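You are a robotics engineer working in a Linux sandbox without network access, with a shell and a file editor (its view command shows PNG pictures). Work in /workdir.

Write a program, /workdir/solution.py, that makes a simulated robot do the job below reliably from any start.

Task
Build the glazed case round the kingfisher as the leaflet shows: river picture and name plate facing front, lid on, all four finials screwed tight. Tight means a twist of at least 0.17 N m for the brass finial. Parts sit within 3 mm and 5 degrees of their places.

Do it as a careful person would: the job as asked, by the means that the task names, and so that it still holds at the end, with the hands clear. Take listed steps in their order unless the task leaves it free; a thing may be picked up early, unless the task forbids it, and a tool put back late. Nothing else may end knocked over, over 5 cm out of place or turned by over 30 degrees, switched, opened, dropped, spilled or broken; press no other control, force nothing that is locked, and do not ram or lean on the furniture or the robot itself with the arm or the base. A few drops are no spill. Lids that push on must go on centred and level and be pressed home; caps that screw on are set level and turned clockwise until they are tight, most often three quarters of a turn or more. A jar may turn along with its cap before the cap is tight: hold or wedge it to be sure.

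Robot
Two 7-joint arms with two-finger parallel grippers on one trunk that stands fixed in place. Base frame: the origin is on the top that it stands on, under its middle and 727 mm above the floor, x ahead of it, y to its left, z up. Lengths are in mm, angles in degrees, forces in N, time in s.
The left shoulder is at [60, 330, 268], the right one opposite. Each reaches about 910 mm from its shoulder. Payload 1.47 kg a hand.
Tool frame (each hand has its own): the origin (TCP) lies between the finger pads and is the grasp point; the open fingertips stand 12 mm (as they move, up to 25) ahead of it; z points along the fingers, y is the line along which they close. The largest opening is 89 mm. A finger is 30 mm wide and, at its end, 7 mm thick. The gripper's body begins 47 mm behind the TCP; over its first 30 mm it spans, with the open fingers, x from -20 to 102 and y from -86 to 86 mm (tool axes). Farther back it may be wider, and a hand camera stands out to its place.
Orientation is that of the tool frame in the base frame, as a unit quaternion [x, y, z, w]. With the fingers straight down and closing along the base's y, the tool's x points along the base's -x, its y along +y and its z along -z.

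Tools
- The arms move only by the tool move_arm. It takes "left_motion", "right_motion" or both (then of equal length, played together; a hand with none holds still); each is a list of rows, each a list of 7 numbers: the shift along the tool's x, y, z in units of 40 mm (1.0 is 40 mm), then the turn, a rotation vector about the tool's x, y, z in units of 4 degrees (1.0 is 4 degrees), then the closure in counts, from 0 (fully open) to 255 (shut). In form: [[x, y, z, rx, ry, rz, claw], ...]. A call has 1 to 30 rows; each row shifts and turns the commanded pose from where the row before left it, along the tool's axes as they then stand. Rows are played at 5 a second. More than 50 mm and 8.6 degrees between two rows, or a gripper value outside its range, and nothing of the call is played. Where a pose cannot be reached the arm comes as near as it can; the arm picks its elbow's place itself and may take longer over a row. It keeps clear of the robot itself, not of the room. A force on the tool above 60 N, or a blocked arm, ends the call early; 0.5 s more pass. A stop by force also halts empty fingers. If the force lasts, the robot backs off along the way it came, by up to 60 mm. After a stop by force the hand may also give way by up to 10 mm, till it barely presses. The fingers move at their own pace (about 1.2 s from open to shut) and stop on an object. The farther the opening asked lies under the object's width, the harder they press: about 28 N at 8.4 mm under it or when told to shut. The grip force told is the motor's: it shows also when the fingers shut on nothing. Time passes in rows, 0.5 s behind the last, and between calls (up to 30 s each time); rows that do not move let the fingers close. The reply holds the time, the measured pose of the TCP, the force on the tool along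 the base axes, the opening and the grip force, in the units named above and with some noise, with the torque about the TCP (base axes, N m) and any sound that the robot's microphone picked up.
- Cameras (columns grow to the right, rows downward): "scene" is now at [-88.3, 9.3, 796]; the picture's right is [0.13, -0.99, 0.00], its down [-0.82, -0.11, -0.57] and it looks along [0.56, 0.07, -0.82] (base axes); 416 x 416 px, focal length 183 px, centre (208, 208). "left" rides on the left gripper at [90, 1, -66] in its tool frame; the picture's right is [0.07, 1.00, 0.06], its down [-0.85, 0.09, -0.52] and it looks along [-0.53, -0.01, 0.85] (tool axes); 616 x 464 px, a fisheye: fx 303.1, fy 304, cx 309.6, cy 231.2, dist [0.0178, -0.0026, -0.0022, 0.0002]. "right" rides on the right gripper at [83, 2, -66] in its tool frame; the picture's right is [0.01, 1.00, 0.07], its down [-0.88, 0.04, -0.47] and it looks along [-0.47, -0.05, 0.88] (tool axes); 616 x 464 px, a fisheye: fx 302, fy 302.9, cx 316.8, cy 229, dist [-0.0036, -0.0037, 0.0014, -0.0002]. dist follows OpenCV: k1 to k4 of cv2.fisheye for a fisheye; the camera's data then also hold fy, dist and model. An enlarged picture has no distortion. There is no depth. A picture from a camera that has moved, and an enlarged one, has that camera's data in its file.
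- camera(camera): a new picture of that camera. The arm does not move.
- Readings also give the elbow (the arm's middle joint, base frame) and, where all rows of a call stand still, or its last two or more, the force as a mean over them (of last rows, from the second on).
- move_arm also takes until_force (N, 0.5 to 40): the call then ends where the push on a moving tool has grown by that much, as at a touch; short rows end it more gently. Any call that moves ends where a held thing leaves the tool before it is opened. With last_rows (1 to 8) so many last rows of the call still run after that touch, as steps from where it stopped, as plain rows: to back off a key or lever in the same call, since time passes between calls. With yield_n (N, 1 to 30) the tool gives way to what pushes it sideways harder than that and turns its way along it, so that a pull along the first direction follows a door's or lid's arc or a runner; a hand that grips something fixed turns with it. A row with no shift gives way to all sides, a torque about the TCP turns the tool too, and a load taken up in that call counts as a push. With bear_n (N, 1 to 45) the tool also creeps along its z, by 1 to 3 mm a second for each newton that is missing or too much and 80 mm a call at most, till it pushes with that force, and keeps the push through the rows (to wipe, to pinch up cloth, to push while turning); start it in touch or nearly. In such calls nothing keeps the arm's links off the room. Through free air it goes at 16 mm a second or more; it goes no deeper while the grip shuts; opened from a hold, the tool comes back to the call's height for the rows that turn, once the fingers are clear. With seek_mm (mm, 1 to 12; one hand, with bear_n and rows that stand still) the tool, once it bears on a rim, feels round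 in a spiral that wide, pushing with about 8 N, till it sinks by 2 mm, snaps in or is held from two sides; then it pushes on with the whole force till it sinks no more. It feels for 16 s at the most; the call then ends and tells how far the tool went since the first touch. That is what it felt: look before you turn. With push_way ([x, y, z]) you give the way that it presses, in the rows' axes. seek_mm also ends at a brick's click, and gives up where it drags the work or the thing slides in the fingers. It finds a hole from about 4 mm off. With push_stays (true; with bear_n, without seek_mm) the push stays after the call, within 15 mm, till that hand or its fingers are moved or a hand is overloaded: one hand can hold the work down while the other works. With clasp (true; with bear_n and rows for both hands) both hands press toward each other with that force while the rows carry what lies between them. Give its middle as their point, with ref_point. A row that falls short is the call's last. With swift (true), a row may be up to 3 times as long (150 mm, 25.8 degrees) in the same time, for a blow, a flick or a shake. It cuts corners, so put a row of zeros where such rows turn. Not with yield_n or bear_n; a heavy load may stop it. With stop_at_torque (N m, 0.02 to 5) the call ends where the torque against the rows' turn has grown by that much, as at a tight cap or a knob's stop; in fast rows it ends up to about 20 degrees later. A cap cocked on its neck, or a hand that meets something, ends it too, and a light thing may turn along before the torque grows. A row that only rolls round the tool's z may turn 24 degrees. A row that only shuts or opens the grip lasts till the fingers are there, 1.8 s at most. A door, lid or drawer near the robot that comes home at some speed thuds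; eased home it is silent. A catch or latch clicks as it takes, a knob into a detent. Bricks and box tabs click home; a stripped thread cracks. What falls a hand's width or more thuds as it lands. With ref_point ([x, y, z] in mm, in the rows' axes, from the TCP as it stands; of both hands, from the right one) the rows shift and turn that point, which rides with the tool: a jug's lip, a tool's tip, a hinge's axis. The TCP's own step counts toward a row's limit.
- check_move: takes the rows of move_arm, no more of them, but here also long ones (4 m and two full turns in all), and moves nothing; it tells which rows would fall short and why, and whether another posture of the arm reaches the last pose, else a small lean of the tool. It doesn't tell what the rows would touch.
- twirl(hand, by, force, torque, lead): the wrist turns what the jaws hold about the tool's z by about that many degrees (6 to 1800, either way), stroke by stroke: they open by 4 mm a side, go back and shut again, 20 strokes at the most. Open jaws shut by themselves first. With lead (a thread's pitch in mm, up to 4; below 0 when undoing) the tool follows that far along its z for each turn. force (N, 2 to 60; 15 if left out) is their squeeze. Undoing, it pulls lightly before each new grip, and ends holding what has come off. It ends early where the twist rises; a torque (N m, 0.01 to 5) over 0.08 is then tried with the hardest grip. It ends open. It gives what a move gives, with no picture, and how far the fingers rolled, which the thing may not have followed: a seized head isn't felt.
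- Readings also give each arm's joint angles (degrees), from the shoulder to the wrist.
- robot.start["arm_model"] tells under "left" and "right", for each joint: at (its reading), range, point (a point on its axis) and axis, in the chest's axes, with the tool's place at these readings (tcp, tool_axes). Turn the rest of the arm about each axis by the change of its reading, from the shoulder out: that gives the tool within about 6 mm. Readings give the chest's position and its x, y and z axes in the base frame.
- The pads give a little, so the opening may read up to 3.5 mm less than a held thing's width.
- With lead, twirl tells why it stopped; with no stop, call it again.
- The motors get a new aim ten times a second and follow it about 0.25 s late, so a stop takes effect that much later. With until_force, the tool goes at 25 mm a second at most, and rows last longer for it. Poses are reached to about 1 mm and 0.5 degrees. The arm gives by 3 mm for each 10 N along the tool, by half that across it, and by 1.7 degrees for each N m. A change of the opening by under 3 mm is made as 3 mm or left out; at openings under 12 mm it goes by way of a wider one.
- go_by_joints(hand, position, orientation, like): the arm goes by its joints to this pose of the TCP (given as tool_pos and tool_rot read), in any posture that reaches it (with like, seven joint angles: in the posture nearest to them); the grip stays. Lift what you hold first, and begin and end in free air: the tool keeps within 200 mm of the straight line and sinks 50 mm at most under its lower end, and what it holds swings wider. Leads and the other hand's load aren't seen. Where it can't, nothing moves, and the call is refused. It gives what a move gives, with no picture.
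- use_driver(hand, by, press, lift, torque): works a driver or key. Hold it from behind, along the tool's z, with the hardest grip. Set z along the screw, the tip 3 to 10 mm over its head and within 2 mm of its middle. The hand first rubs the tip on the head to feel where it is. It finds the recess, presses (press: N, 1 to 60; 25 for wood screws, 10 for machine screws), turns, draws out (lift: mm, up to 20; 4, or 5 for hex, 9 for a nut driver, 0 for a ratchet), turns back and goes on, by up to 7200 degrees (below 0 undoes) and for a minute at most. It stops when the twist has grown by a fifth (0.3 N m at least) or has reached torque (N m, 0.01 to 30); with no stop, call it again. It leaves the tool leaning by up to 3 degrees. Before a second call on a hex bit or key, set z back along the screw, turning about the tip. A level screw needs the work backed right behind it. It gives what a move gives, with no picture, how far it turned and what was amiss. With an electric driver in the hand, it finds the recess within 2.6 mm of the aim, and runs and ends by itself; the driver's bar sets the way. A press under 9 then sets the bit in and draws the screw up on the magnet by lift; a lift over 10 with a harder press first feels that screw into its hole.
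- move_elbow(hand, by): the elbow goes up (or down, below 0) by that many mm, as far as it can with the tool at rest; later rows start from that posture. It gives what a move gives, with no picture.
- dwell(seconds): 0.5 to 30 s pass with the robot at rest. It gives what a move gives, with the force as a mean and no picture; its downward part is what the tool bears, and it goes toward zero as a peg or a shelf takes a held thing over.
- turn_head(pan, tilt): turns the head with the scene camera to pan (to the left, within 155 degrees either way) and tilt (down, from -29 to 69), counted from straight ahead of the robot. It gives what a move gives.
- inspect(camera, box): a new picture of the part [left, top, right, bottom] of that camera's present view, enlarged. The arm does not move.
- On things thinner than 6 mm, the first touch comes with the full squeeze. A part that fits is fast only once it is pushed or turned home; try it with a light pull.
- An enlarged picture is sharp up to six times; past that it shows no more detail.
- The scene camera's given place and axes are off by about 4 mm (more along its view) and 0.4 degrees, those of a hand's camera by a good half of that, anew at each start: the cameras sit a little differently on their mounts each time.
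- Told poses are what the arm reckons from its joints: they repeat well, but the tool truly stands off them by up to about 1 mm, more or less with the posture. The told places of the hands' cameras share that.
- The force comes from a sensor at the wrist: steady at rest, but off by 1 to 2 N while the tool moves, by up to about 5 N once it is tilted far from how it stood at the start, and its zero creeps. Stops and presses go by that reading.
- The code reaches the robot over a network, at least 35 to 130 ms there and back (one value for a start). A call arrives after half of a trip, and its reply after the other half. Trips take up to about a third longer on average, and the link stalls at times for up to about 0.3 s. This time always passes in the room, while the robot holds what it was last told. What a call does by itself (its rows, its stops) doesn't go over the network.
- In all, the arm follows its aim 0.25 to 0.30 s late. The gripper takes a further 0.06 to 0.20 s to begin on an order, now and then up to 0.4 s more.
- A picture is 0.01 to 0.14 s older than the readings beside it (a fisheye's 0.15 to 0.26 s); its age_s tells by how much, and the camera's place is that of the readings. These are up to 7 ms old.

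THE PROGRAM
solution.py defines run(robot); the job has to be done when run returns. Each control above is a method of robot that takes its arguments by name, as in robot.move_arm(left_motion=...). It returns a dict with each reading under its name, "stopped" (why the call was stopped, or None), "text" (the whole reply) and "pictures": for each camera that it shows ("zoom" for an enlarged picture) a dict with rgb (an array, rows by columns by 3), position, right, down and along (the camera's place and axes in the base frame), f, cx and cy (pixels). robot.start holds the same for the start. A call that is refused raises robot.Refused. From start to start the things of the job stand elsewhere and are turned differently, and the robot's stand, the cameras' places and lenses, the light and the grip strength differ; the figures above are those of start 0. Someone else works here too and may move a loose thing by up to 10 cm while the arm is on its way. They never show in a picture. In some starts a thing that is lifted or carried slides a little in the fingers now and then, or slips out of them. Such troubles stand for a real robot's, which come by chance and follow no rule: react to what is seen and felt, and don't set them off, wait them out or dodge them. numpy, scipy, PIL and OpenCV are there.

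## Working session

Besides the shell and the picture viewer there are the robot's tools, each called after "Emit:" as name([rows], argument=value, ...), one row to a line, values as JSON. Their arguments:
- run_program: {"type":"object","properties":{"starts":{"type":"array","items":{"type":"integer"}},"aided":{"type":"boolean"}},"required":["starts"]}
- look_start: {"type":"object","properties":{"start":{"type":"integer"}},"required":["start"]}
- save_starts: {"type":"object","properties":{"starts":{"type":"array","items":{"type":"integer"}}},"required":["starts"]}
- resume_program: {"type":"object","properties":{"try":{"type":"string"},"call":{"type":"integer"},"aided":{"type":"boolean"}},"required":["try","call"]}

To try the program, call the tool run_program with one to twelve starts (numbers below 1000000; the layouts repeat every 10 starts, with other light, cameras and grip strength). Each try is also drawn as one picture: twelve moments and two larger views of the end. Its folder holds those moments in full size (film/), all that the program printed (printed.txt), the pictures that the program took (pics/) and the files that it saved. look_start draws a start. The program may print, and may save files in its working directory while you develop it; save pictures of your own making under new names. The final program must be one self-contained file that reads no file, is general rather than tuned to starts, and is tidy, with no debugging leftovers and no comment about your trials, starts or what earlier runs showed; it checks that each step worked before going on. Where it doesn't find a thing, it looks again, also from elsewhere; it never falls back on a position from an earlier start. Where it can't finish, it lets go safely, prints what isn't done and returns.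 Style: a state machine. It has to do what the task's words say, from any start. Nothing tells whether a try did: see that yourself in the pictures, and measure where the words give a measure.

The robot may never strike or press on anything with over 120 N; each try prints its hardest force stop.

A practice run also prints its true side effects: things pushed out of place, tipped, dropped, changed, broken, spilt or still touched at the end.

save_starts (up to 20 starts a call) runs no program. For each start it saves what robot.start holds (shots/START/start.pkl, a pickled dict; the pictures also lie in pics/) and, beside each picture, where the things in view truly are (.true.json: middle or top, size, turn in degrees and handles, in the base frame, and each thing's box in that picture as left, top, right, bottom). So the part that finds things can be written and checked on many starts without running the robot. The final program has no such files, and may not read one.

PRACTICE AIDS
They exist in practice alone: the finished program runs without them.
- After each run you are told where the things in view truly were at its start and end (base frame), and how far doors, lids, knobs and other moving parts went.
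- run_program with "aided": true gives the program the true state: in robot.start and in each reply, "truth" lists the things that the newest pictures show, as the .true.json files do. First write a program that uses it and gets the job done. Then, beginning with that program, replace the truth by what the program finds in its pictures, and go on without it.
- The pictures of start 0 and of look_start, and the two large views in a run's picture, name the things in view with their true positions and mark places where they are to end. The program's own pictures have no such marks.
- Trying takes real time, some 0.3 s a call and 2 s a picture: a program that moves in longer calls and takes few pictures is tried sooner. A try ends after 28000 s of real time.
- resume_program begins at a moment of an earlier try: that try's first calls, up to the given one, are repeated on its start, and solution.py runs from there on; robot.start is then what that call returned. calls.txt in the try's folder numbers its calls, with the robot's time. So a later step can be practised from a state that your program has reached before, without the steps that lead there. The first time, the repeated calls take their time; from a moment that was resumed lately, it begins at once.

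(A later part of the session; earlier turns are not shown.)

Emit:
run_program(starts=[148,150,151,152,153,155,157,159])

```text
start 148: the program ran to its end; ended at 1072 s after 849 calls; force stops 0; side effects: none; picture: runs/045_start148/film.png
truly, at the start (base frame, mm): case plinth middle [466.0, 7.0, 87.0], turned 48.0 degrees; grooved pillar middle [386.0, -151.0, 64.0], turned -132.0 degrees; grooved pillar middle [335.0, -218.0, 64.0], turned -47.0 degrees; grooved pillar middle [342.0, -111.0, 64.0], turned -132.0 degrees; grooved pillar middle [301.0, -179.0, 64.0], turned -87.0 degrees; painted backdrop middle [266.0, -73.0, 66.0], turned 48.0 degrees; narrow pane middle [170.0, -178.0, 66.0], turned 48.0 degrees; narrow pane middle [224.0, -228.0, 66.0], turned 48.0 degrees; wide pane middle [190.0, -53.0, 66.0], turned 48.0 degrees; kingfisher middle [623.0, 95.0, 63.0], turned 42.0 degrees; reed tuft middle [683.0, 159.0, 53.0], turned 3.0 degrees; river pebble middle [726.0, 207.0, 20.0], turned -99.0 degrees; kingfisher name plate middle [287.0, -280.0, 20.0], turned -132.0 degrees; case lid middle [540.0, 277.0, 24.0], turned 48.0 degrees; brass finial middle [569.0, 120.0, 14.0], turned 23.0 degrees; brass finial middle [601.0, 190.0, 14.0], turned -118.0 degrees
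truly, at the end (base frame, mm): case plinth middle [466.0, 7.0, 87.0], turned 48.0 degrees; grooved pillar middle [548.0, 38.0, 94.0], turned -40.0 degrees; grooved pillar middle [442.0, -79.0, 94.0], turned 48.0 degrees; grooved pillar middle [478.0, 103.0, 94.0], turned -134.0 degrees; grooved pillar middle [372.0, -14.0, 94.0], turned -44.0 degrees; painted backdrop middle [425.0, 45.0, 96.0], turned 48.0 degrees; narrow pane middle [513.0, 70.0, 96.0], turned 137.0 degrees; narrow pane middle [407.0, -46.0, 96.0], turned -42.0 degrees; wide pane middle [496.0, -20.0, 96.0], turned 48.0 degrees; kingfisher middle [459.0, 10.0, 81.0], turned 49.0 degrees; reed tuft middle [479.0, 62.0, 75.0], turned 104.0 degrees; river pebble middle [442.0, -24.0, 42.0], turned 104.0 degrees; kingfisher name plate middle [513.0, -36.0, 42.0], turned 47.0 degrees; case lid middle [461.0, 11.0, 171.0], turned 47.0 degrees; brass finial middle [372.0, -13.0, 182.0], turned -43.0 degrees; brass finial middle [478.0, 102.0, 182.0], turned -142.0 degrees
The case is built and all four finials are tight.
sim 1072 real 1577 press None

start 150: the program ran to its end; ended at 1062 s after 839 calls; force stops 0; side effects: none; picture: runs/045_start150/film.png
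truly, at the start (base frame, mm): case plinth middle [525.0, 31.0, 88.0], turned 58.0 degrees; grooved pillar middle [460.0, -137.0, 64.0], turned -18.0 degrees; grooved pillar middle [451.0, -173.0, 64.0], turned 106.0 degrees; grooved pillar middle [407.0, -124.0, 64.0], turned 135.0 degrees; grooved pillar middle [390.0, -159.0, 64.0], turned -119.0 degrees; painted backdrop middle [261.0, -78.0, 66.0], turned 58.0 degrees; narrow pane middle [263.0, -206.0, 66.0], turned 58.0 degrees; narrow pane middle [326.0, -246.0, 66.0], turned 58.0 degrees; wide pane middle [340.0, -84.0, 66.0], turned 58.0 degrees; kingfisher middle [666.0, 146.0, 63.0], turned 58.0 degrees; reed tuft middle [713.0, 221.0, 53.0], turned 19.0 degrees; river pebble middle [748.0, 276.0, 20.0], turned -65.0 degrees; kingfisher name plate middle [398.0, -286.0, 19.0], turned -122.0 degrees; case lid middle [551.0, 313.0, 24.0], turned 58.0 degrees; brass finial middle [596.0, 193.0, 14.0], turned 88.0 degrees; brass finial middle [631.0, 232.0, 14.0], turned -64.0 degrees
truly, at the end (base frame, mm): case plinth middle [525.0, 31.0, 88.0], turned 58.0 degrees; grooved pillar middle [517.0, -57.0, 95.0], turned -33.0 degrees; grooved pillar middle [436.0, -5.0, 95.0], turned 148.0 degrees; grooved pillar middle [603.0, 76.0, 95.0], turned 148.0 degrees; grooved pillar middle [520.0, 128.0, 95.0], turned -122.0 degrees; painted backdrop middle [479.0, 61.0, 97.0], turned 58.0 degrees; narrow pane middle [562.0, 102.0, 97.0], turned 147.0 degrees; narrow pane middle [477.0, -31.0, 97.0], turned -32.0 degrees; wide pane middle [560.0, 10.0, 97.0], turned 58.0 degrees; kingfisher middle [517.0, 33.0, 82.0], turned 58.0 degrees; reed tuft middle [528.0, 89.0, 75.0], turned 131.0 degrees; river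 pebble middle [507.0, -4.0, 42.0], turned -140.0 degrees; kingfisher name plate middle [579.0, -3.0, 42.0], turned 57.0 degrees; case lid middle [519.0, 35.0, 173.0], turned 58.0 degrees; brass finial middle [517.0, -58.0, 183.0], turned -10.0 degrees; brass finial middle [602.0, 76.0, 183.0], turned -112.0 degrees
The case is built and all four finials are tight.
sim 1062 real 1539 press None

start 151: the program ran to its end; ended at 1082 s after 864 calls; force stops 0; side effects: none; picture: runs/045_start151/film.png
truly, at the start (base frame, mm): case plinth middle [451.0, -5.0, 92.0], turned 37.0 degrees; grooved pillar middle [331.0, -140.0, 67.0], turned 130.0 degrees; grooved pillar middle [302.0, -178.0, 67.0], turned -144.0 degrees; grooved pillar middle [291.0, -109.0, 67.0], turned 124.0 degrees; grooved pillar middle [248.0, -163.0, 67.0], turned -15.0 degrees; painted backdrop middle [159.0, -13.0, 69.0], turned 37.0 degrees; narrow pane middle [114.0, -137.0, 69.0], turned 37.0 degrees; narrow pane middle [160.0, -198.0, 69.0], turned 37.0 degrees; wide pane middle [232.0, -48.0, 69.0], turned 37.0 degrees; kingfisher middle [629.0, 54.0, 66.0], turned 37.0 degrees; reed tuft middle [701.0, 109.0, 56.0], turned -52.0 degrees; river pebble middle [755.0, 149.0, 22.0], turned -162.0 degrees; kingfisher name plate middle [214.0, -263.0, 21.0], turned -145.0 degrees; case lid middle [579.0, 256.0, 26.0], turned 37.0 degrees; brass finial middle [584.0, 98.0, 16.0], turned -129.0 degrees; brass finial middle [611.0, 125.0, 16.0], turned -34.0 degrees
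truly, at the end (base frame, mm): case plinth middle [451.0, -4.0, 92.0], turned 37.0 degrees; grooved pillar middle [352.0, -7.0, 99.0], turned -144.0 degrees; grooved pillar middle [411.0, -87.0, 99.0], turned -143.0 degrees; grooved pillar middle [482.0, 91.0, 99.0], turned 37.0 degrees; grooved pillar middle [542.0, 11.0, 99.0], turned 38.0 degrees; painted backdrop middle [418.0, 42.0, 101.0], turned 37.0 degrees; narrow pane middle [512.0, 51.0, 101.0], turned 126.0 degrees; narrow pane middle [382.0, -47.0, 101.0], turned 126.0 degrees; wide pane middle [477.0, -38.0, 101.0], turned 37.0 degrees; kingfisher middle [445.0, 0.0, 85.0], turned 37.0 degrees; reed tuft middle [475.0, 50.0, 78.0], turned 59.0 degrees; river pebble middle [422.0, -32.0, 45.0], turned 118.0 degrees; kingfisher name plate middle [491.0, -57.0, 44.0], turned 37.0 degrees; case lid middle [447.0, 1.0, 179.0], turned 37.0 degrees; brass finial middle [352.0, -7.0, 190.0], turned -168.0 degrees; brass finial middle [411.0, -87.0, 190.0], turned -130.0 degrees
The case is built and all four finials are tight.
sim 1082 real 1562 press None

start 152: the program ran to its end; ended at 1407 s after 1217 calls; force stops 0; side effects: none; picture: runs/045_start152/film.png
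truly, at the start (base frame, mm): case plinth middle [535.0, -4.0, 88.0], turned 54.0 degrees; grooved pillar middle [451.0, -179.0, 64.0], turned -118.0 degrees; grooved pillar middle [418.0, -217.0, 64.0], turned 58.0 degrees; grooved pillar middle [422.0, -136.0, 64.0], turned 148.0 degrees; grooved pillar middle [386.0, -184.0, 64.0], turned 119.0 degrees; painted backdrop middle [343.0, -106.0, 66.0], turned 54.0 degrees; narrow pane middle [257.0, -222.0, 66.0], turned 54.0 degrees; narrow pane middle [317.0, -266.0, 66.0], turned 54.0 degrees; wide pane middle [264.0, -94.0, 66.0], turned 54.0 degrees; kingfisher middle [684.0, 100.0, 63.0], turned 54.0 degrees; reed tuft middle [736.0, 171.0, 53.0], turned 17.0 degrees; river pebble middle [775.0, 224.0, 20.0], turned 2.0 degrees; kingfisher name plate middle [385.0, -311.0, 19.0], turned -126.0 degrees; case lid middle [581.0, 275.0, 24.0], turned 54.0 degrees; brass finial middle [628.0, 126.0, 14.0], turned -109.0 degrees; brass finial middle [659.0, 172.0, 14.0], turned -97.0 degrees
truly, at the end (base frame, mm): case plinth middle [535.0, -4.0, 88.0], turned 54.0 degrees; grooved pillar middle [615.0, 35.0, 95.0], turned -125.0 degrees; grooved pillar middle [443.0, -35.0, 95.0], turned 52.0 degrees; grooved pillar middle [537.0, 93.0, 95.0], turned -126.0 degrees; grooved pillar middle [521.0, -93.0, 95.0], turned -127.0 degrees; painted backdrop middle [490.0, 28.0, 97.0], turned 53.0 degrees; narrow pane middle [577.0, 64.0, 97.0], turned -37.0 degrees; narrow pane middle [483.0, -64.0, 97.0], turned -36.0 degrees; wide pane middle [569.0, -29.0, 97.0], turned 54.0 degrees; kingfisher middle [527.0, -2.0, 82.0], turned 55.0 degrees; reed tuft middle [543.0, 53.0, 75.0], turned 125.0 degrees; river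 pebble middle [515.0, -38.0, 42.0], turned -77.0 degrees; kingfisher name plate middle [586.0, -42.0, 42.0], turned 53.0 degrees; case lid middle [529.0, 0.0, 173.0], turned 54.0 degrees; brass finial middle [521.0, -92.0, 183.0], turned 151.0 degrees; brass finial middle [615.0, 35.0, 183.0], turned -170.0 degrees
lift: the part slipped out of the fingers
carry: the part slipped out of the fingers
The case is built and all four finials are tight.
sim 1407 real 2133 press None

start 153: the program ran to its end; ended at 1218 s after 1011 calls; force stops 0; side effects: none; picture: runs/045_start153/film.png
truly, at the start (base frame, mm): case plinth middle [456.0, 20.0, 88.0], turned 39.0 degrees; grooved pillar middle [342.0, -144.0, 64.0], turned -153.0 degrees; grooved pillar middle [287.0, -189.0, 64.0], turned -102.0 degrees; grooved pillar middle [322.0, -98.0, 64.0], turned -154.0 degrees; grooved pillar middle [275.0, -111.0, 64.0], turned 77.0 degrees; painted backdrop middle [239.0, -32.0, 66.0], turned 39.0 degrees; narrow pane middle [124.0, -126.0, 66.0], turned 39.0 degrees; narrow pane middle [173.0, -186.0, 66.0], turned 39.0 degrees; wide pane middle [164.0, -1.0, 66.0], turned 39.0 degrees; kingfisher middle [630.0, 87.0, 63.0], turned 39.0 degrees; reed tuft middle [701.0, 144.0, 52.0], turned -152.0 degrees; river pebble middle [752.0, 187.0, 18.0], turned 150.0 degrees; kingfisher name plate middle [230.0, -248.0, 18.0], turned -141.0 degrees; case lid middle [572.0, 286.0, 22.0], turned 39.0 degrees; brass finial middle [553.0, 151.0, 12.0], turned 114.0 degrees; brass finial middle [630.0, 176.0, 12.0], turned -147.0 degrees
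truly, at the end (base frame, mm): case plinth middle [456.0, 20.0, 88.0], turned 39.0 degrees; grooved pillar middle [420.0, -64.0, 95.0], turned -141.0 degrees; grooved pillar middle [357.0, 13.0, 95.0], turned -51.0 degrees; grooved pillar middle [546.0, 39.0, 95.0], turned 130.0 degrees; grooved pillar middle [483.0, 117.0, 95.0], turned 130.0 degrees; painted backdrop middle [420.0, 65.0, 97.0], turned 40.0 degrees; narrow pane middle [515.0, 78.0, 97.0], turned -51.0 degrees; narrow pane middle [388.0, -25.0, 97.0], turned 129.0 degrees; wide pane middle [483.0, -12.0, 97.0], turned 39.0 degrees; kingfisher middle [449.0, 25.0, 82.0], turned 38.0 degrees; reed tuft middle [478.0, 76.0, 75.0], turned -45.0 degrees; river pebble middle [428.0, -8.0, 41.0], turned 64.0 degrees; kingfisher name plate middle [498.0, -31.0, 41.0], turned 39.0 degrees; case lid middle [452.0, 26.0, 175.0], turned 39.0 degrees; brass finial middle [420.0, -64.0, 186.0], turned 64.0 degrees; brass finial middle [357.0, 13.0, 186.0], turned 167.0 degrees
approach: the finial is not where it was
The case is built and all four finials are tight.
sim 1218 real 1789 press None

start 155: the program ran to its end; ended at 568 s after 474 calls; force stops 0; side effects: none; picture: runs/045_start155/film.png
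truly, at the start (base frame, mm): case plinth middle [436.0, 48.0, 91.0], turned 46.0 degrees; grooved pillar middle [362.0, -121.0, 67.0], turned -127.0 degrees; grooved pillar middle [306.0, -137.0, 67.0], turned -112.0 degrees; grooved pillar middle [316.0, -80.0, 67.0], turned 62.0 degrees; grooved pillar middle [266.0, -110.0, 67.0], turned -71.0 degrees; painted backdrop middle [233.0, -27.0, 69.0], turned 46.0 degrees; narrow pane middle [133.0, -130.0, 69.0], turned 46.0 degrees; narrow pane middle [186.0, -182.0, 69.0], turned 46.0 degrees; wide pane middle [157.0, -5.0, 69.0], turned 46.0 degrees; kingfisher middle [597.0, 131.0, 66.0], turned 46.0 degrees; reed tuft middle [658.0, 195.0, 56.0], turned -90.0 degrees; river pebble middle [704.0, 242.0, 23.0], turned 55.0 degrees; kingfisher name plate middle [248.0, -235.0, 23.0], turned -134.0 degrees; case lid middle [519.0, 318.0, 27.0], turned 46.0 degrees; brass finial middle [544.0, 177.0, 17.0], turned -32.0 degrees; brass finial middle [563.0, 209.0, 17.0], turned 5.0 degrees
truly, at the end (base frame, mm): case plinth middle [450.0, 94.0, 91.0], turned 45.0 degrees; grooved pillar middle [373.0, -73.0, 67.0], turned -128.0 degrees; grooved pillar middle [535.0, 120.0, 98.0], turned -45.0 degrees; grooved pillar middle [467.0, 189.0, 98.0], turned 45.0 degrees; grooved pillar middle [328.0, -144.0, 15.0], turned 137.0 degrees; painted backdrop middle [244.0, 25.0, 69.0], turned 45.0 degrees; narrow pane middle [146.0, -83.0, 69.0], turned 45.0 degrees; narrow pane middle [198.0, -136.0, 69.0], turned 45.0 degrees; wide pane middle [169.0, 49.0, 69.0], turned 45.0 degrees; kingfisher middle [444.0, 98.0, 85.0], turned 45.0 degrees; reed tuft middle [558.0, 195.0, 12.0], turned -90.0 degrees; river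 pebble middle [425.0, 63.0, 46.0], turned 3.0 degrees; kingfisher name plate middle [495.0, 48.0, 45.0], turned 45.0 degrees; case lid middle [539.0, 361.0, 27.0], turned 45.0 degrees; brass finial middle [561.0, 220.0, 17.0], turned -33.0 degrees; brass finial middle [581.0, 252.0, 17.0], turned 4.0 degrees
align: the case is not where it stood
align: the case is not where it stood
align: the case is not where it stood
align: the case is not where it stood
align: the case is not where it stood
align: the case is not where it stood
Not done: pillar x 2, backdrop x 1, wide pane x 1, narrow pane x 2, lid x 1, finial x 4
sim 568 real 813 press None

start 157: the program ran to its end; ended at 1456 s after 1268 calls; force stops 0; side effects: none; picture: runs/045_start157/film.png
truly, at the start (base frame, mm): case plinth middle [445.0, 30.0, 90.0], turned 44.0 degrees; grooved pillar middle [356.0, -125.0, 67.0], turned -136.0 degrees; grooved pillar middle [331.0, -162.0, 67.0], turned 99.0 degrees; grooved pillar middle [310.0, -99.0, 67.0], turned -125.0 degrees; grooved pillar middle [271.0, -124.0, 67.0], turned 16.0 degrees; painted backdrop middle [241.0, -39.0, 68.0], turned 44.0 degrees; narrow pane middle [138.0, -140.0, 68.0], turned 44.0 degrees; narrow pane middle [189.0, -193.0, 68.0], turned 44.0 degrees; wide pane middle [165.0, -16.0, 68.0], turned 44.0 degrees; kingfisher middle [608.0, 108.0, 65.0], turned 44.0 degrees; reed tuft middle [671.0, 170.0, 55.0], turned 32.0 degrees; river pebble middle [718.0, 215.0, 23.0], turned 31.0 degrees; kingfisher name plate middle [250.0, -248.0, 22.0], turned -136.0 degrees; case lid middle [535.0, 296.0, 26.0], turned 44.0 degrees; brass finial middle [559.0, 162.0, 17.0], turned 159.0 degrees;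 brass finial middle [602.0, 188.0, 17.0], turned -10.0 degrees
truly, at the end (base frame, mm): case plinth middle [445.0, 29.0, 90.0], turned 44.0 degrees; grooved pillar middle [417.0, -55.0, 97.0], turned -136.0 degrees; grooved pillar middle [350.0, 13.0, 97.0], turned 135.0 degrees; grooved pillar middle [530.0, 55.0, 97.0], turned -43.0 degrees; grooved pillar middle [463.0, 124.0, 97.0], turned 42.0 degrees; painted backdrop middle [407.0, 69.0, 99.0], turned 45.0 degrees; narrow pane middle [496.0, 89.0, 99.0], turned 134.0 degrees; narrow pane middle [384.0, -21.0, 99.0], turned -45.0 degrees; wide pane middle [474.0, 0.0, 99.0], turned 44.0 degrees; kingfisher middle [438.0, 33.0, 84.0], turned 44.0 degrees; reed tuft middle [462.0, 83.0, 77.0], turned -168.0 degrees; river pebble middle [420.0, -1.0, 45.0], turned -133.0 degrees; kingfisher name plate middle [490.0, -16.0, 44.0], turned 44.0 degrees; case lid middle [440.0, 34.0, 175.0], turned 44.0 degrees; brass finial middle [463.0, 124.0, 185.0], turned 90.0 degrees; brass finial middle [530.0, 55.0, 185.0], turned -60.0 degrees
insert: the backdrop does not find its way in
insert: the backdrop does not find its way in
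insert: the backdrop does not find its way in
insert: the backdrop does not find its way in
insert: the backdrop does not find its way in
The case is built and all four finials are tight.
sim 1456 real 2242 press None

start 159: the program ran to its end; ended at 1037 s after 836 calls; force stops 0; side effects: none; picture: runs/045_start159/film.png
truly, at the start (base frame, mm): case plinth middle [538.0, 124.0, 87.0], turned 76.0 degrees; grooved pillar middle [540.0, -74.0, 63.0], turned -115.0 degrees; grooved pillar middle [527.0, -143.0, 63.0], turned -13.0 degrees; grooved pillar middle [498.0, -53.0, 63.0], turned -87.0 degrees; grooved pillar middle [471.0, -99.0, 63.0], turned -39.0 degrees; painted backdrop middle [324.0, -63.0, 65.0], turned 76.0 degrees; narrow pane middle [366.0, -184.0, 65.0], turned 76.0 degrees; narrow pane middle [438.0, -202.0, 65.0], turned 76.0 degrees; wide pane middle [400.0, -44.0, 65.0], turned 76.0 degrees; kingfisher middle [635.0, 277.0, 62.0], turned 76.0 degrees; reed tuft middle [656.0, 363.0, 51.0], turned 155.0 degrees; river pebble middle [671.0, 426.0, 19.0], turned -143.0 degrees; kingfisher name plate middle [519.0, -216.0, 18.0], turned -104.0 degrees; case lid middle [473.0, 398.0, 22.0], turned 76.0 degrees; brass finial middle [578.0, 266.0, 13.0], turned -52.0 degrees; brass finial middle [573.0, 337.0, 13.0], turned 76.0 degrees
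truly, at the end (base frame, mm): case plinth middle [538.0, 124.0, 87.0], turned 76.0 degrees; grooved pillar middle [597.0, 191.0, 93.0], turned -104.0 degrees; grooved pillar middle [465.0, 60.0, 93.0], turned 75.0 degrees; grooved pillar middle [559.0, 37.0, 93.0], turned -14.0 degrees; grooved pillar middle [503.0, 214.0, 93.0], turned 76.0 degrees; painted backdrop middle [485.0, 137.0, 95.0], turned 76.0 degrees; narrow pane middle [550.0, 202.0, 95.0], turned 166.0 degrees; narrow pane middle [512.0, 49.0, 95.0], turned -14.0 degrees; wide pane middle [579.0, 114.0, 95.0], turned 76.0 degrees; kingfisher middle [531.0, 122.0, 80.0], turned 78.0 degrees; reed tuft middle [523.0, 179.0, 74.0], turned -26.0 degrees; river pebble middle [532.0, 85.0, 41.0], turned 170.0 degrees; kingfisher name plate middle [600.0, 109.0, 40.0], turned 76.0 degrees; case lid middle [532.0, 125.0, 171.0], turned 76.0 degrees; brass finial middle [465.0, 60.0, 181.0], turned -150.0 degrees; brass finial middle [559.0, 37.0, 181.0], turned 38.0 degrees
The case is built and all four finials are tight.
sim 1037 real 1536 press None
```

View /workdir/runs/045_start155/film.png

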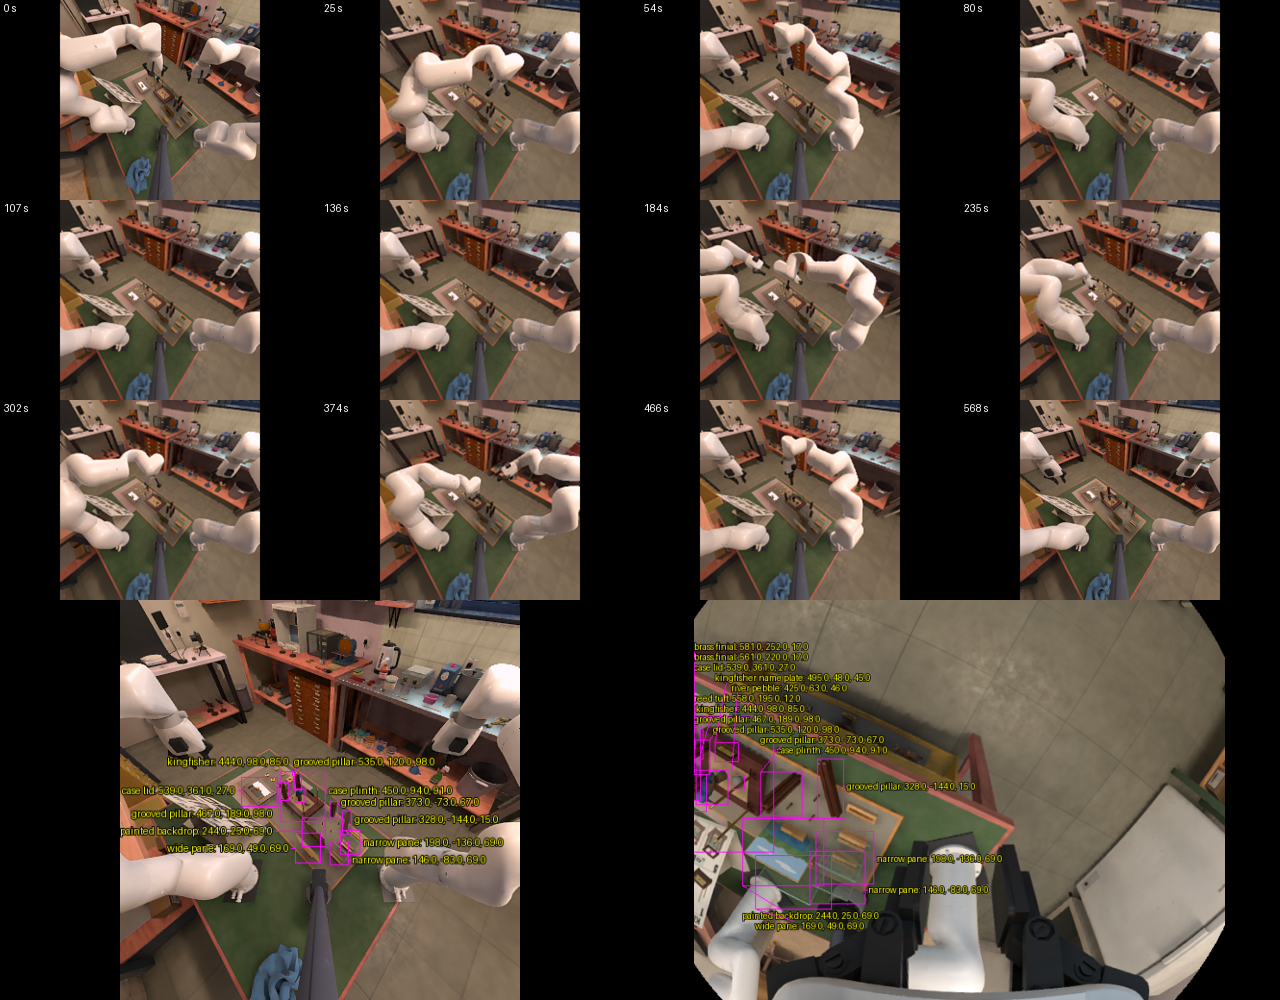

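```bash
cd /workdir && grep -n -E "^(!!|[A-Z])" runs/045_start155/log.txt | cut -c1-160 | sed -n 1,140p
```

```text
1:WAKE  #0 t 0 real 0
3:FIND_PLINTH  #3 t 8 real 7
5:SURVEY  #49 t 73 real 77
7:CHOOSE  #147 t 136 real 218
9:APPROACH name plate #147 t 136 real 219
15:PICK name plate #155 t 163 real 237
18:LIFT name plate #157 t 166 real 242
24:CARRY name plate #162 t 174 real 254
26:ALIGN name plate #168 t 184 real 266
36:INSERT name plate #179 t 193 real 282
39:PRESS name plate #181 t 196 real 289
41:RELEASE name plate #181 t 196 real 289
45:VERIFY name plate #184 t 201 real 296
51:CHOOSE  #188 t 202 real 300
53:APPROACH pebble #188 t 202 real 306
59:PICK pebble #197 t 222 real 321
66:LIFT pebble #203 t 229 real 329
72:CARRY pebble #208 t 237 real 339
74:ALIGN pebble #212 t 243 real 347
84:INSERT pebble #223 t 252 real 363
87:PRESS pebble #225 t 255 real 368
89:RELEASE pebble #225 t 255 real 368
93:VERIFY pebble #228 t 260 real 373
99:CHOOSE  #232 t 261 real 376
101:APPROACH reed tuft #232 t 261 real 383
107:PICK reed tuft #242 t 281 real 400
114:LIFT reed tuft #248 t 290 real 409
119:CARRY reed tuft #252 t 296 real 417
121:ALIGN reed tuft #256 t 304 real 429
131:INSERT reed tuft #267 t 313 real 444
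137:PRESS reed tuft #272 t 319 real 451
139:RELEASE reed tuft #272 t 319 real 451
143:VERIFY reed tuft #275 t 323 real 455
149:CHOOSE  #279 t 325 real 459
151:APPROACH kingfisher #279 t 325 real 459
157:PICK kingfisher #288 t 339 real 470
162:LIFT kingfisher #292 t 346 real 476
168:CARRY kingfisher #297 t 353 real 487
170:ALIGN kingfisher #301 t 360 real 495
180:INSERT kingfisher #312 t 369 real 509
184:PRESS kingfisher #315 t 373 real 515
186:RELEASE kingfisher #315 t 373 real 515
190:VERIFY kingfisher #318 t 378 real 520
196:CHOOSE  #322 t 379 real 524
198:APPROACH pillar #322 t 379 real 525
204:PICK pillar #331 t 394 real 536
208:LIFT pillar #334 t 399 real 541
214:CARRY pillar #339 t 406 real 555
216:ALIGN pillar #343 t 413 real 564
226:INSERT pillar #354 t 421 real 581
231:PRESS pillar #358 t 426 real 587
234:RELEASE pillar #359 t 432 real 600
238:VERIFY pillar #362 t 436 real 607
244:CHOOSE  #366 t 437 real 611
246:APPROACH pillar #366 t 437 real 612
251:PICK pillar #375 t 451 real 623
254:LIFT pillar #377 t 455 real 627
260:CARRY pillar #382 t 463 real 640
262:ALIGN pillar #386 t 470 real 648
272:INSERT pillar #397 t 478 real 663
275:PRESS pillar #399 t 482 real 667
278:RELEASE pillar #400 t 487 real 679
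282:VERIFY pillar #403 t 491 real 684
288:CHOOSE  #407 t 493 real 687
290:APPROACH pillar #407 t 493 real 688
295:PICK pillar #415 t 504 real 696
298:LIFT pillar #417 t 508 real 701
304:CARRY pillar #422 t 514 real 718
306:ALIGN pillar #426 t 520 real 732
312:!! align: the case is not where it stood
313:RECOVER pillar #431 t 523 real 739
314:CARRY pillar #431 t 523 real 739
315:ALIGN pillar #433 t 526 real 742
321:!! align: the case is not where it stood
322:RECOVER pillar #438 t 529 real 748
323:CARRY pillar #438 t 529 real 748
324:ALIGN pillar #440 t 532 real 750
330:!! align: the case is not where it stood
331:RECOVER pillar #445 t 534 real 756
332:CARRY pillar #445 t 534 real 756
333:ALIGN pillar #447 t 537 real 759
339:!! align: the case is not where it stood
340:RECOVER pillar #452 t 540 real 765
341:CARRY pillar #452 t 540 real 765
342:ALIGN pillar #454 t 543 real 768
348:!! align: the case is not where it stood
349:RECOVER pillar #459 t 546 real 775
350:CARRY pillar #459 t 546 real 775
351:ALIGN pillar #461 t 549 real 778
357:!! align: the case is not where it stood
358:GIVE_UP pillar #466 t 551 real 783
362:WAKE pillar #472 t 563 real 805
364:!! Not done: pillar x 2, backdrop x 1, wide pane x 1, narrow pane x 2, lid x 1, finial x 4
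365:!! sim 568 real 813 press None
```

```bash
cd /workdir && cat src/d_bench.py
```

```text
# ---------------------------------------------------------------------------------- the bench

FOUND = 0.38    # the least support of a part in a place where it is expected
SURE = 0.54     # the same, anywhere else
OUTSKIRTS = [(-100, 250), (400, 130), (-380, 130)]      # of the tray, in the case's frame
MAST = Shape([lathe((52, 0), (52, 45)), box(62, 24, 45, 110), lathe((20, 110), (20, 300))])     # of the robot's head
LEAFLET = Shape([apply(pose(roll=-30), box(218, 2, 0, 305, (-218, 2)))])    # from its lower right corner


@dataclass(eq=False)
class Part:
    kind: Kind
    place: np.ndarray
    seat: np.ndarray = None     # its pose in the case's frame, once it is built in


def face_points(shape, face, eye):
    """Points of a shape's upper body, or of its front, back or top if that faces the eye."""
    if face == "body":
        points = shape.skin[shape.skin[:, 2] > 0.6 * shape.high[2]]
        return 0.7 * points + 0.3 * points.mean(0)
    _, side, top = normal = {"front": (0, -1, 0), "back": (0, 1, 0), "top": (0, 0, 1)}[face]
    heights = [1] if top else np.linspace(0.6, 0.85, 4)
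    points = np.array(list(itertools.product(np.linspace(-0.8, 0.8, 25), [side], heights))) * shape.high
    return points if unit(eye - shape.middle) @ normal > 0.15 else points[:0]


def tint_miss(views, kind, place, screens):
    """How far the colours at that place are from those of the kind; strong ones may differ more."""
    misses = []
    for view, (face, known) in itertools.product(views, kind.tints.items()):
        points = apply(place, face_points(kind.shape, face, apply(inverse(place), view.eye)))
        tints = np.vstack([known, view.tints(points, screens)])
        tints /= 1 + 2 * length(tints)[:, None]
        if len(tints) > 10:
            misses.append(np.quantile(length(tints[1:] - tints[0]), 0.3))
    return np.mean(misses) if misses else 0.0


def front_mark(view, kind, place, screens):
    """How plainly the front shows the right way up, from -1 to 1: letters high up, or a sky lighter than the river."""
    shape, heights = kind.shape, (0.68, 0.72, 0.76) if kind.lettered else (0.2, 0.8)
    points = apply(place, [[shape.high * (x, -1, z) for x in np.linspace(-0.7, 0.7, 60)] for z in heights])
    facing = -unit(apply(inverse(place), view.eye) - shape.middle)[1]
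    shown = np.all([view.shows(row, screens) for row in points], axis=0)
    if facing < 0.2 or shown.sum() < 20:
        return 0.0
    levels = sample(view.image, view.project(points[:, shown])).mean(2) + 0.01
    line = levels.mean(0)
    ripple = np.abs(line[4:] - 2 * line[2:-2] + line[:-4]) / (1.6 * view.grain)
    return facing * np.log2(np.clip(np.median(ripple if kind.lettered else (levels[1] / levels[0]) ** 3), 0.5, 2))


def right_way(views, kind, place, screens):
    """Of the poses with the same outline, that in which the front and the colours agree best; and how well they do."""
    sided = "back" in kind.tints
    ways = [place @ kind.turned(*turn) for turn in itertools.product((0, 180) if sided else [0], repeat=2)]
    marks = [0.2 * min(sum(front_mark(view, kind, way, screens) for view in views if sided), 1.5)
             - 3 * max(tint_miss(views, kind, way, screens) - 0.07, 0) - 0.1 * (tilt_of(way) > 165) * sided
             for way in ways]
    return ways[np.argmax(marks)], max(marks)


def peg_up(views, kind, place):
    """The pose turned about the body's middle till the peg is where the views show its colour, if they do."""
    middle = 0.42 * UP * kind.shape.high
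    ways = [pose(apply(place, middle), yaw, tilt) @ pose(-middle)
            for tilt in range(100, 181, 5) for yaw in range(0, 360, 10)]
    pegs = np.array([apply(way, 0.6 * UP * kind.shape.low) for way in ways])
    misses = np.mean([np.minimum(length(view.colours(pegs) - kind.peg), 0.3) for view in views], axis=0)
    return ways[misses.argmin()] if misses.min() < 0.14 else place


def measure_plinth(views, rough, scale):
    """From views of one camera round the plinth: the camera's correction, the plinth's pose and its scale."""
    guesses = Relief(views, rough, 170, 2).search(plinth_shape(scale), pose(), 360, 1) if views else ()
    if not guesses:
        return None
    fits = [(*refine(views, plinth_shape(size), guesses[0], (5, 5, 10, 0.1, 0.1, 2), 10, slack=1.5), size)
            for size in scale * np.linspace(0.92, 1.08, 7)]
    case, _, scale = max(fits, key=lambda fit: fit[1])
    for _ in range(2):
        result = calibrate(views, plinth_shape(scale), case)
        if result is None:
            return None
        correction, case, scale = *result[:2], scale * result[2]
    return correction, case, scale


def way_out(tool):
    """The steepest direction in which the fingers slide off a thing between them."""
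    return unit(UP - tool[:3, 1] * tool[2, 1])


def clearance(tool, opening, obstacles):
    """How near the hand comes to the obstacles on its way down to that pose, up to 20 mm."""
    hand = hand_shape(round(opening))
    points = obstacles[length(obstacles[:, :2] - apply(tool, -80 * UP)[:2]) < 170]
    points = np.vstack([points - way_out(tool) * lift for lift in (0, 25, 50)])
    points = points[points[:, 2] > hand.bottom(tool) - 1.5]
    return hand.gap(apply(inverse(tool), points)).min(initial=20.0)


class Bench:
    """What is known of the case and of the parts round it."""

    def __init__(self, case, scale):
        self.case, self.scale = case, scale
        self.plinth, self.kinds = plinth_shape(scale), part_kinds(scale)
        self.parts, self.stands = [], [(MAST, pose())]
        self.trays = sorted((case @ pose((x * scale, 40 * scale, 0)) for x in (280, 0, -280)), key=lambda at: -at[1, 3])

    @property
    def floor(self):
        return self.case[2, 3]

    @property
    def deck(self):
        """The height of the case's top face."""
        closed = any(part.kind.name == "lid" and part.seat is not None for part in self.parts)
        return self.scale * (LID_TOP if closed else SAND)

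    @property
    def complete(self):
        return not any(map(self.missing, self.kinds))

    def loose(self, kind=None):
        return [part for part in self.parts if part.seat is None and kind in (None, part.kind)]

    def missing(self, kind):
        return len(kind.seats) - sum(part.kind is kind for part in self.parts)

    def free_seats(self, kind):
        taken = [part.seat[:3, 3] for part in self.parts if part.kind is kind and part.seat is not None]
        return [seat for seat in kind.seats if all(length(seat[:3, 3] - other) > 1 for other in taken)]

    def solids(self, but=None):
        parts = [(part.kind.shape, part.place) for part in self.parts if part is not but]
        return [(self.plinth, self.case)] + parts + self.stands

    def obstacles(self, but=None):
        points = np.vstack([apply(place, shape.skin) for shape, place in self.solids(but)])
        return points[np.unique((points / 4).round(), axis=0, return_index=True)[1]]

    def find_leaflet(self, views):
        """Add the leaflet, which stands behind the tray, to the things that the hands keep clear of."""
        views = [view.halved() for view in views]
        guesses = [self.case @ pose((x, y, MAT), yaw)
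                   for x, y, yaw in itertools.product((310, 370, 430), (245, 280, 315, 350), (-8, 0, 8))]
        fits = [refine(views, LEAFLET, at, (40, 20, 0.1, 0.1, 0.1, 6), 30, slack=1.0, pivot=at) for at in guesses]
        self.stands.append((LEAFLET, max(fits, key=lambda fit: np.nan_to_num(fit[1]))[0]))

    def follow_case(self, views):
        """See where the case stands now; what is built in has moved with it."""
        screens = self.solids()[1:]
        case, support = refine(views, self.plinth, self.case, (3, 3, 0.3, 0.05, 0.05, 1.5), 5, screens)
        if not support > SURE:
            guesses = [self.case] + Relief(views, self.case, 240, 2).search(self.plinth, pose(), 360, 4)
            fits = [refine(views, self.plinth, guess, (10, 10, 0.3, 0.05, 0.05, 5), 14, screens)
                    for guess in guesses if length(turn_between(guess, self.case)) < 60]
            case, support = max([(case, support)] + fits, key=lambda fit: np.nan_to_num(fit[1]))
        if not support > FOUND:
            raise Setback("the case is not where it stood")
        case = pose((*case[:2, 3], self.floor), heading_of(case[:, 0]))
        for part in self.parts:
            if part.seat is not None:
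                part.place = case @ inverse(self.case) @ part.place
        self.case = case
        self.reconcile(views)

    def reconcile(self, views):
        """Shift each camera's views so that they agree on the case."""
        screens = self.solids()[1:]
        for group in [list(group) for _, group in itertools.groupby(views, lambda view: view.source)]:
            seen, support = refine(group, self.plinth, self.case, (0.6, 0.6, 0.6, 0.12, 0.12, 0.12), 1.9, screens)
            for view in group if support > FOUND else ():
                view.move(self.case @ inverse(seen))

    def examine(self, views, kind, place, but=None, doubt=1.0):
        """Fit a loose part near that place; returns its pose and its support."""
        pivot = pose(apply(place, kind.shape.middle), heading_of(place[:, 0]))
        spread = np.multiply(doubt, (4, 12, 12, 12))
        if tilt_of(place) < UPRIGHT and abs(place[2, 3] - self.floor - kind.rest) < 3:
            pivot = at_height(pivot, apply(place, kind.shape.corners)[:, 2].max())
            spread = 1, 5 if kind.flat else 1, 1, 6
        return refine(views, kind.shape, place, (5, 5, *np.multiply(doubt, spread)), 8, self.solids(but),
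                      kind.slack + 0.15, pivot)

    def recognise(self, views, kind, guess):
        """The pose of a part near the guess, and a score for its outline, letters and colours."""
        (place, support), screens = self.examine(views, kind, guess), self.solids()
        if not support > FOUND:
            return place, 0.0
        place, support = self.examine(views, kind, peg_up(views, kind, place) if kind.peg else place, doubt=0.6)
        shown = np.mean([view.shows(apply(place, kind.shape.skin[::5]), screens) for view in views])
        place, mark = right_way(views, kind, place, screens)
        return place, support * min(0.4 + shown, 1) + mark - 0.1 * (kind.flat and tilt_of(place) > UPRIGHT)

    def taken(self, kind, place):
        """Whether a part at that place would be stuck in a known thing, or share its top edge with one."""
        top = np.linspace((-1, 0, 0.98), (1, 0, 0.98), 9) * kind.shape.high
        probes = [(kind.shape.skin[::5], 3)] + [(top, 0.5)] * kind.sheet
        return any((shape.gap(apply(inverse(other) @ place, points)) < gap).mean() > (0.4 if kind.sheet else 0.6)
                   for shape, other in self.solids() if shape is not kind.stand for points, gap in probes)

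    def review(self, reliefs):
        """Forget the parts that are no longer where they were."""
        for part in list(self.parts):
            relief = min(reliefs, key=lambda relief: length((relief.middle - part.place)[:2, 3]))
            if part.seat is None:
                part.place, support = self.examine(relief.views, part.kind, part.place, part, 0.5)
                gone = not support > SURE + 0.1
            else:
                _, support = self.examine(relief.views, part.kind, part.place, part, 0.3)
                gone = support < (FOUND + 0.1 if part.kind.sheet else 0.8 * FOUND)
            if gone:
                self.parts.remove(part)

    def guesses(self, relief, kind, decks):
        """Where the relief may show a part of that kind: on the tray, on decks of such heights, or in a seat.

        A finial on its side has few level edges, so it is also tried wherever one may stand upright.
        """
        spots = []
        for posture in kind.postures(decks):
            guesses = relief.search(kind.shape, posture, 360 if tilt_of(posture) else kind.symmetry, 20)
            free = (guess for guess in guesses if not self.taken(kind, guess))
            free = list(itertools.islice(free, self.missing(kind) + 4))
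            spots = spots or [(*guess[:2, 3], self.floor) for guess in free]
            yield from free
            if tilt_of(posture) and kind.thread:
                yield from (pose(spot, yaw) @ posture for spot in spots for yaw in range(0, 360, 45))
        if kind.sheet and decks:
            free = (guess for guess in relief.sheets(kind.shape) if not self.taken(kind, guess))
            yield from (min(guess, guess @ kind.turned(0, 180), key=tilt_of) for guess in itertools.islice(free, 8))
        if relief.middle is self.trays[1]:
            yield from (shifted(self.case @ seat, UP * kind.thread / 2) for seat in self.free_seats(kind))

    def discover(self, reliefs):
        """Add the missing parts, the largest ones first. reliefs maps each relief to the heights of its decks."""
        for kind in sorted(filter(self.missing, self.kinds), key=lambda kind: -kind.shape.solids[0].area):
            fits = [self.recognise(relief.views, kind, guess)
                    for relief, decks in reliefs.items() for guess in self.guesses(relief, kind, decks)]
            for place, score in sorted(fits, key=lambda fit: -fit[1]):
                if score > SURE and self.missing(kind) and not self.taken(kind, place):
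                    self.add(Part(kind, place))

    def add(self, part):
        kind = part.kind
        foot = pose((*part.place[:2, 3], self.floor), heading_of(self.trays[0][:, 0]))
        stands = [place for shape, place in self.stands if shape is kind.stand]
        if kind.stand and len(stands) < len(kind.seats) and all(length((foot - at)[:2, 3]) > 25 for at in stands):
            self.stands.append((kind.stand, foot))
        if not kind.thread:
            part.seat = next((seat for seat in self.free_seats(kind) if self.sits(part, seat)), None)
        self.parts.append(part)

    def sits(self, part, seat):
        """Whether the part lies within 3 mm and 5 degrees of that seat."""
        kind, seen = part.kind, inverse(self.case @ seat) @ part.place
        turn = (heading_of(seen[:, 0]) + kind.symmetry / 2) % kind.symmetry - kind.symmetry / 2
        middle = UP * kind.shape.middle
        return length(apply(seen, middle) - middle) < 3 and np.hypot(tilt_of(seen), turn * (kind.symmetry > ROUND)) < 5
```

```bash
cd /workdir && cut -c1-200 runs/045_start155/log.txt | sed -n 272,366p
```

```text
INSERT pillar #397 t 478 real 663
    #398 r move P [ 79.6 -47.4 293. ] F [-0.5  0.4 -0.5] w 20.3   
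    #399 r move P [ 79.6 -47.4 275.4] F [ 0.   0.  -0.2] w 20.3  4 
PRESS pillar #399 t 482 real 667
    #400 r move P [ 80.1 -47.6 146.9] F [0.1 0.1 2.1] w 20.3  6 
  height -1.0
RELEASE pillar #400 t 487 real 679
    #401 r move P [ 79.1 -47.7 145.6] F [ 0.1 -0.3 -0.5] w 32.8   
    #402 r move P [ 79.6 -47.7 164.9] F [-0.1  0.4 -0.6] w 32.8   
    #403 r move P [ 79.1 -47.7 290.5] F [-0.5 -0.5 -0.5] w 32.4   
VERIFY pillar #403 t 491 real 684
  fit79 plinth v[85, 86, 87] q 0.69 [-0.   0.   0.2] [-0.  0. -0.]
  fit80 plinth v[85] q 0.77 [ 0.5  0.1 -0.2] [-0.1  0.   0.1]
  fit81 plinth v[86, 87] q 0.76 [-0.1  0.1  0.3] [ 0.   0.1 -0. ]
  fit82 pillar v[85, 86, 87] q 0.87 [ 0.7 -0.2 -0.8] [ 0.  -0.  -0.1]
  fit83 pillar v[85, 86, 87] q 0.87 [ 0.7 -0.2 -0.8] [ 0.  -0.  -0.1]
CHOOSE  #407 t 493 real 687
  plan right pillar lean 0 room 20.0 13.2 [-78.9 -48.2  31. ] 
APPROACH pillar #407 t 493 real 688
  fit84 pillar v[88] q 0.92 [ 0.1  0.3 -0. ] [-0.   0.1  0.3]
    #412 r move P [-231.7    4.2  164.2] F [-0.6  0.2 -0.1] w 32.8   
  fit85 pillar v[89] q 0.87 [ 0.  -0.  -0.1] [ 0.   0.1 -0.2]
    #415 r move P [-231.7    4.2  164.6] F [-0.5  0.2 -0.1] w 32.4   
PICK pillar #415 t 504 real 696
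    #416 r move P [-232.     4.5  116.2] F [ 0.   0.1 -0.5] w 32.4  6 
    #417 r move P [-232.1    4.6  116.2] F [-0.1  0.  -0.6] w 20.3   
LIFT pillar #417 t 508 real 701
    #418 r move P [-231.8    4.2  142.4] F [-0.2  0.5 -0.4] w 20.3   
    #419 r move P [-232.7    4.2  153.8] F [ 0.   0.6 -0.7] w 20.3   
    #420 r move P [-167.1   37.1  151.8] F [ -5.7 -13.1   3.3] w 20.9   
    #421 r move P [-161.4   39.6  171.8] F [-0.2  0.1 -0.7] w 20.9   
    #422 r move P [-92.    3.6 171.1] F [-0.2  0.5 -1.1] w 20.9   
CARRY pillar #422 t 514 real 718
    #423 r move P [-92.3   4.2 317. ] F [ 0.5  0.2 -1. ] w 20.9   
ALIGN pillar #426 t 520 real 732
  fit86 plinth v[90, 91, 92] q 0.14 [-2.2 -2.7  0.7] [-0.  0. -1.]
  fit87 plinth v[90, 91, 92] q 0.16 [ 8.4 -2.8  0.6] [ 0.  -0.  -1.3]
  fit88 plinth v[90, 91, 92] q 0.08 [1.4 1.1 0. ] [-0.  -0.  -0.5]
  fit89 plinth v[90, 91, 92] q 0.12 [ 8.5 -0.4  0. ] [-0. -0.  2.]
  fit90 plinth v[90, 91, 92] q 0.15 [-5.8 -1.4  0.1] [ 0.  -0.  -1.2]
!! align: the case is not where it stood
RECOVER pillar #431 t 523 real 739
CARRY pillar #431 t 523 real 739
ALIGN pillar #433 t 526 real 742
  fit91 plinth v[93, 94, 95] q 0.14 [-1.4 -2.6  0.6] [ 0.  -0.  -1.3]
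  fit92 plinth v[93, 94, 95] q 0.16 [ 8.4 -2.6  0.7] [ 0.  -0.  -1.3]
  fit93 plinth v[93, 94, 95] q 0.08 [ 0.1 -2.9 -0.1] [ 0.  -0.  -2.7]
  fit94 plinth v[93, 94, 95] q 0.12 [ 8.5 -0.7  0.3] [-0.  -0.   1.8]
  fit95 plinth v[93, 94, 95] q 0.15 [-5.8 -1.3  0.3] [ 0.1  0.  -1.2]
!! align: the case is not where it stood
RECOVER pillar #438 t 529 real 748
CARRY pillar #438 t 529 real 748
ALIGN pillar #440 t 532 real 750
  fit96 plinth v[96, 97, 98] q 0.14 [-1.9 -2.6  0.7] [ 0.   0.  -1.1]
  fit97 plinth v[96, 97, 98] q 0.16 [ 8.5 -2.8  0.7] [-0.  -0.  -1.1]
  fit98 plinth v[96, 97, 98] q 0.08 [ 2.  -2.6 -0. ] [ 0.  -0.  -1.6]
  fit99 plinth v[96, 97, 98] q 0.12 [ 8.2 -1.2  0.2] [-0.  -0.   1.7]
  fit100 plinth v[96, 97, 98] q 0.14 [-4.2 -1.2  0.2] [ 0.   0.  -1.8]
!! align: the case is not where it stood
RECOVER pillar #445 t 534 real 756
CARRY pillar #445 t 534 real 756
ALIGN pillar #447 t 537 real 759
  fit101 plinth v[99, 100, 101] q 0.14 [-2.  -2.6  0.7] [ 0.   0.  -1.1]
  fit102 plinth v[99, 100, 101] q 0.16 [ 8.3 -2.7  0.7] [-0.  -0.  -1.3]
  fit103 plinth v[99, 100, 101] q 0.08 [ 0.4 -2.6 -0.1] [ 0.   0.  -2.6]
  fit104 plinth v[99, 100, 101] q 0.15 [ 5.  -1.5 -0. ] [ 0.  -0.  -1.9]
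  fit105 plinth v[99, 100, 101] q 0.11 [-0.1 -4.3  0. ] [-0.  -0.   3.8]
!! align: the case is not where it stood
RECOVER pillar #452 t 540 real 765
CARRY pillar #452 t 540 real 765
ALIGN pillar #454 t 543 real 768
  fit106 plinth v[102, 103, 104] q 0.14 [ 1.7 -2.5  0.6] [ 0.  -0.  -1.4]
  fit107 plinth v[102, 103, 104] q 0.16 [ 8.2 -2.6  0.7] [-0.  -0.  -1.4]
  fit108 plinth v[102, 103, 104] q 0.08 [2.1 3.2 0.2] [-0.   0.  -4.6]
  fit109 plinth v[102, 103, 104] q 0.12 [ 8.5 -1.2  0. ] [-0.  -0.   1.6]
  fit110 plinth v[102, 103, 104] q 0.15 [-5.7 -1.3  0.2] [ 0.  -0.  -1.2]
!! align: the case is not where it stood
RECOVER pillar #459 t 546 real 775
CARRY pillar #459 t 546 real 775
ALIGN pillar #461 t 549 real 778
  fit111 plinth v[105, 106, 107] q 0.14 [-1.5 -2.6  0.6] [ 0.  -0.  -1.3]
  fit112 plinth v[105, 106, 107] q 0.15 [ 8.4 -2.6  0.7] [-0.  -0.  -1.4]
  fit113 plinth v[105, 106, 107] q 0.08 [ 2.7 -0.4 -0.1] [ 0.  -0.  -1.5]
  fit114 plinth v[105, 106, 107] q 0.09 [1.5 1.2 0.1] [ 0. -0. -0.]
  fit115 plinth v[105, 106, 107] q 0.15 [-5.8 -1.4  0.1] [ 0.1 -0.  -1.2]
!! align: the case is not where it stood
GIVE_UP pillar #466 t 551 real 783
    #470 r move P [-231.3    4.4  176.9] F [ 0.   0.  -0.7] w 20.9   
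    #471 r move P [-231.5    4.6  142. ] F [ 0.2  0.  -0.6] w 20.9  4 stopped in row 2 (right hand): touch
    #472 r move P [-231.4    4.6  141.9] F [-0.1 -0.1 -0.6] w 32.0   
WAKE pillar #472 t 563 real 805
    #473 r move P [-232.3    4.4  315.1] F [-0.2  0.5 -0.7] w 32.0   
!! Not done: pillar x 2, backdrop x 1, wide pane x 1, narrow pane x 2, lid x 1, finial x 4
!! sim 568 real 813 press None
```

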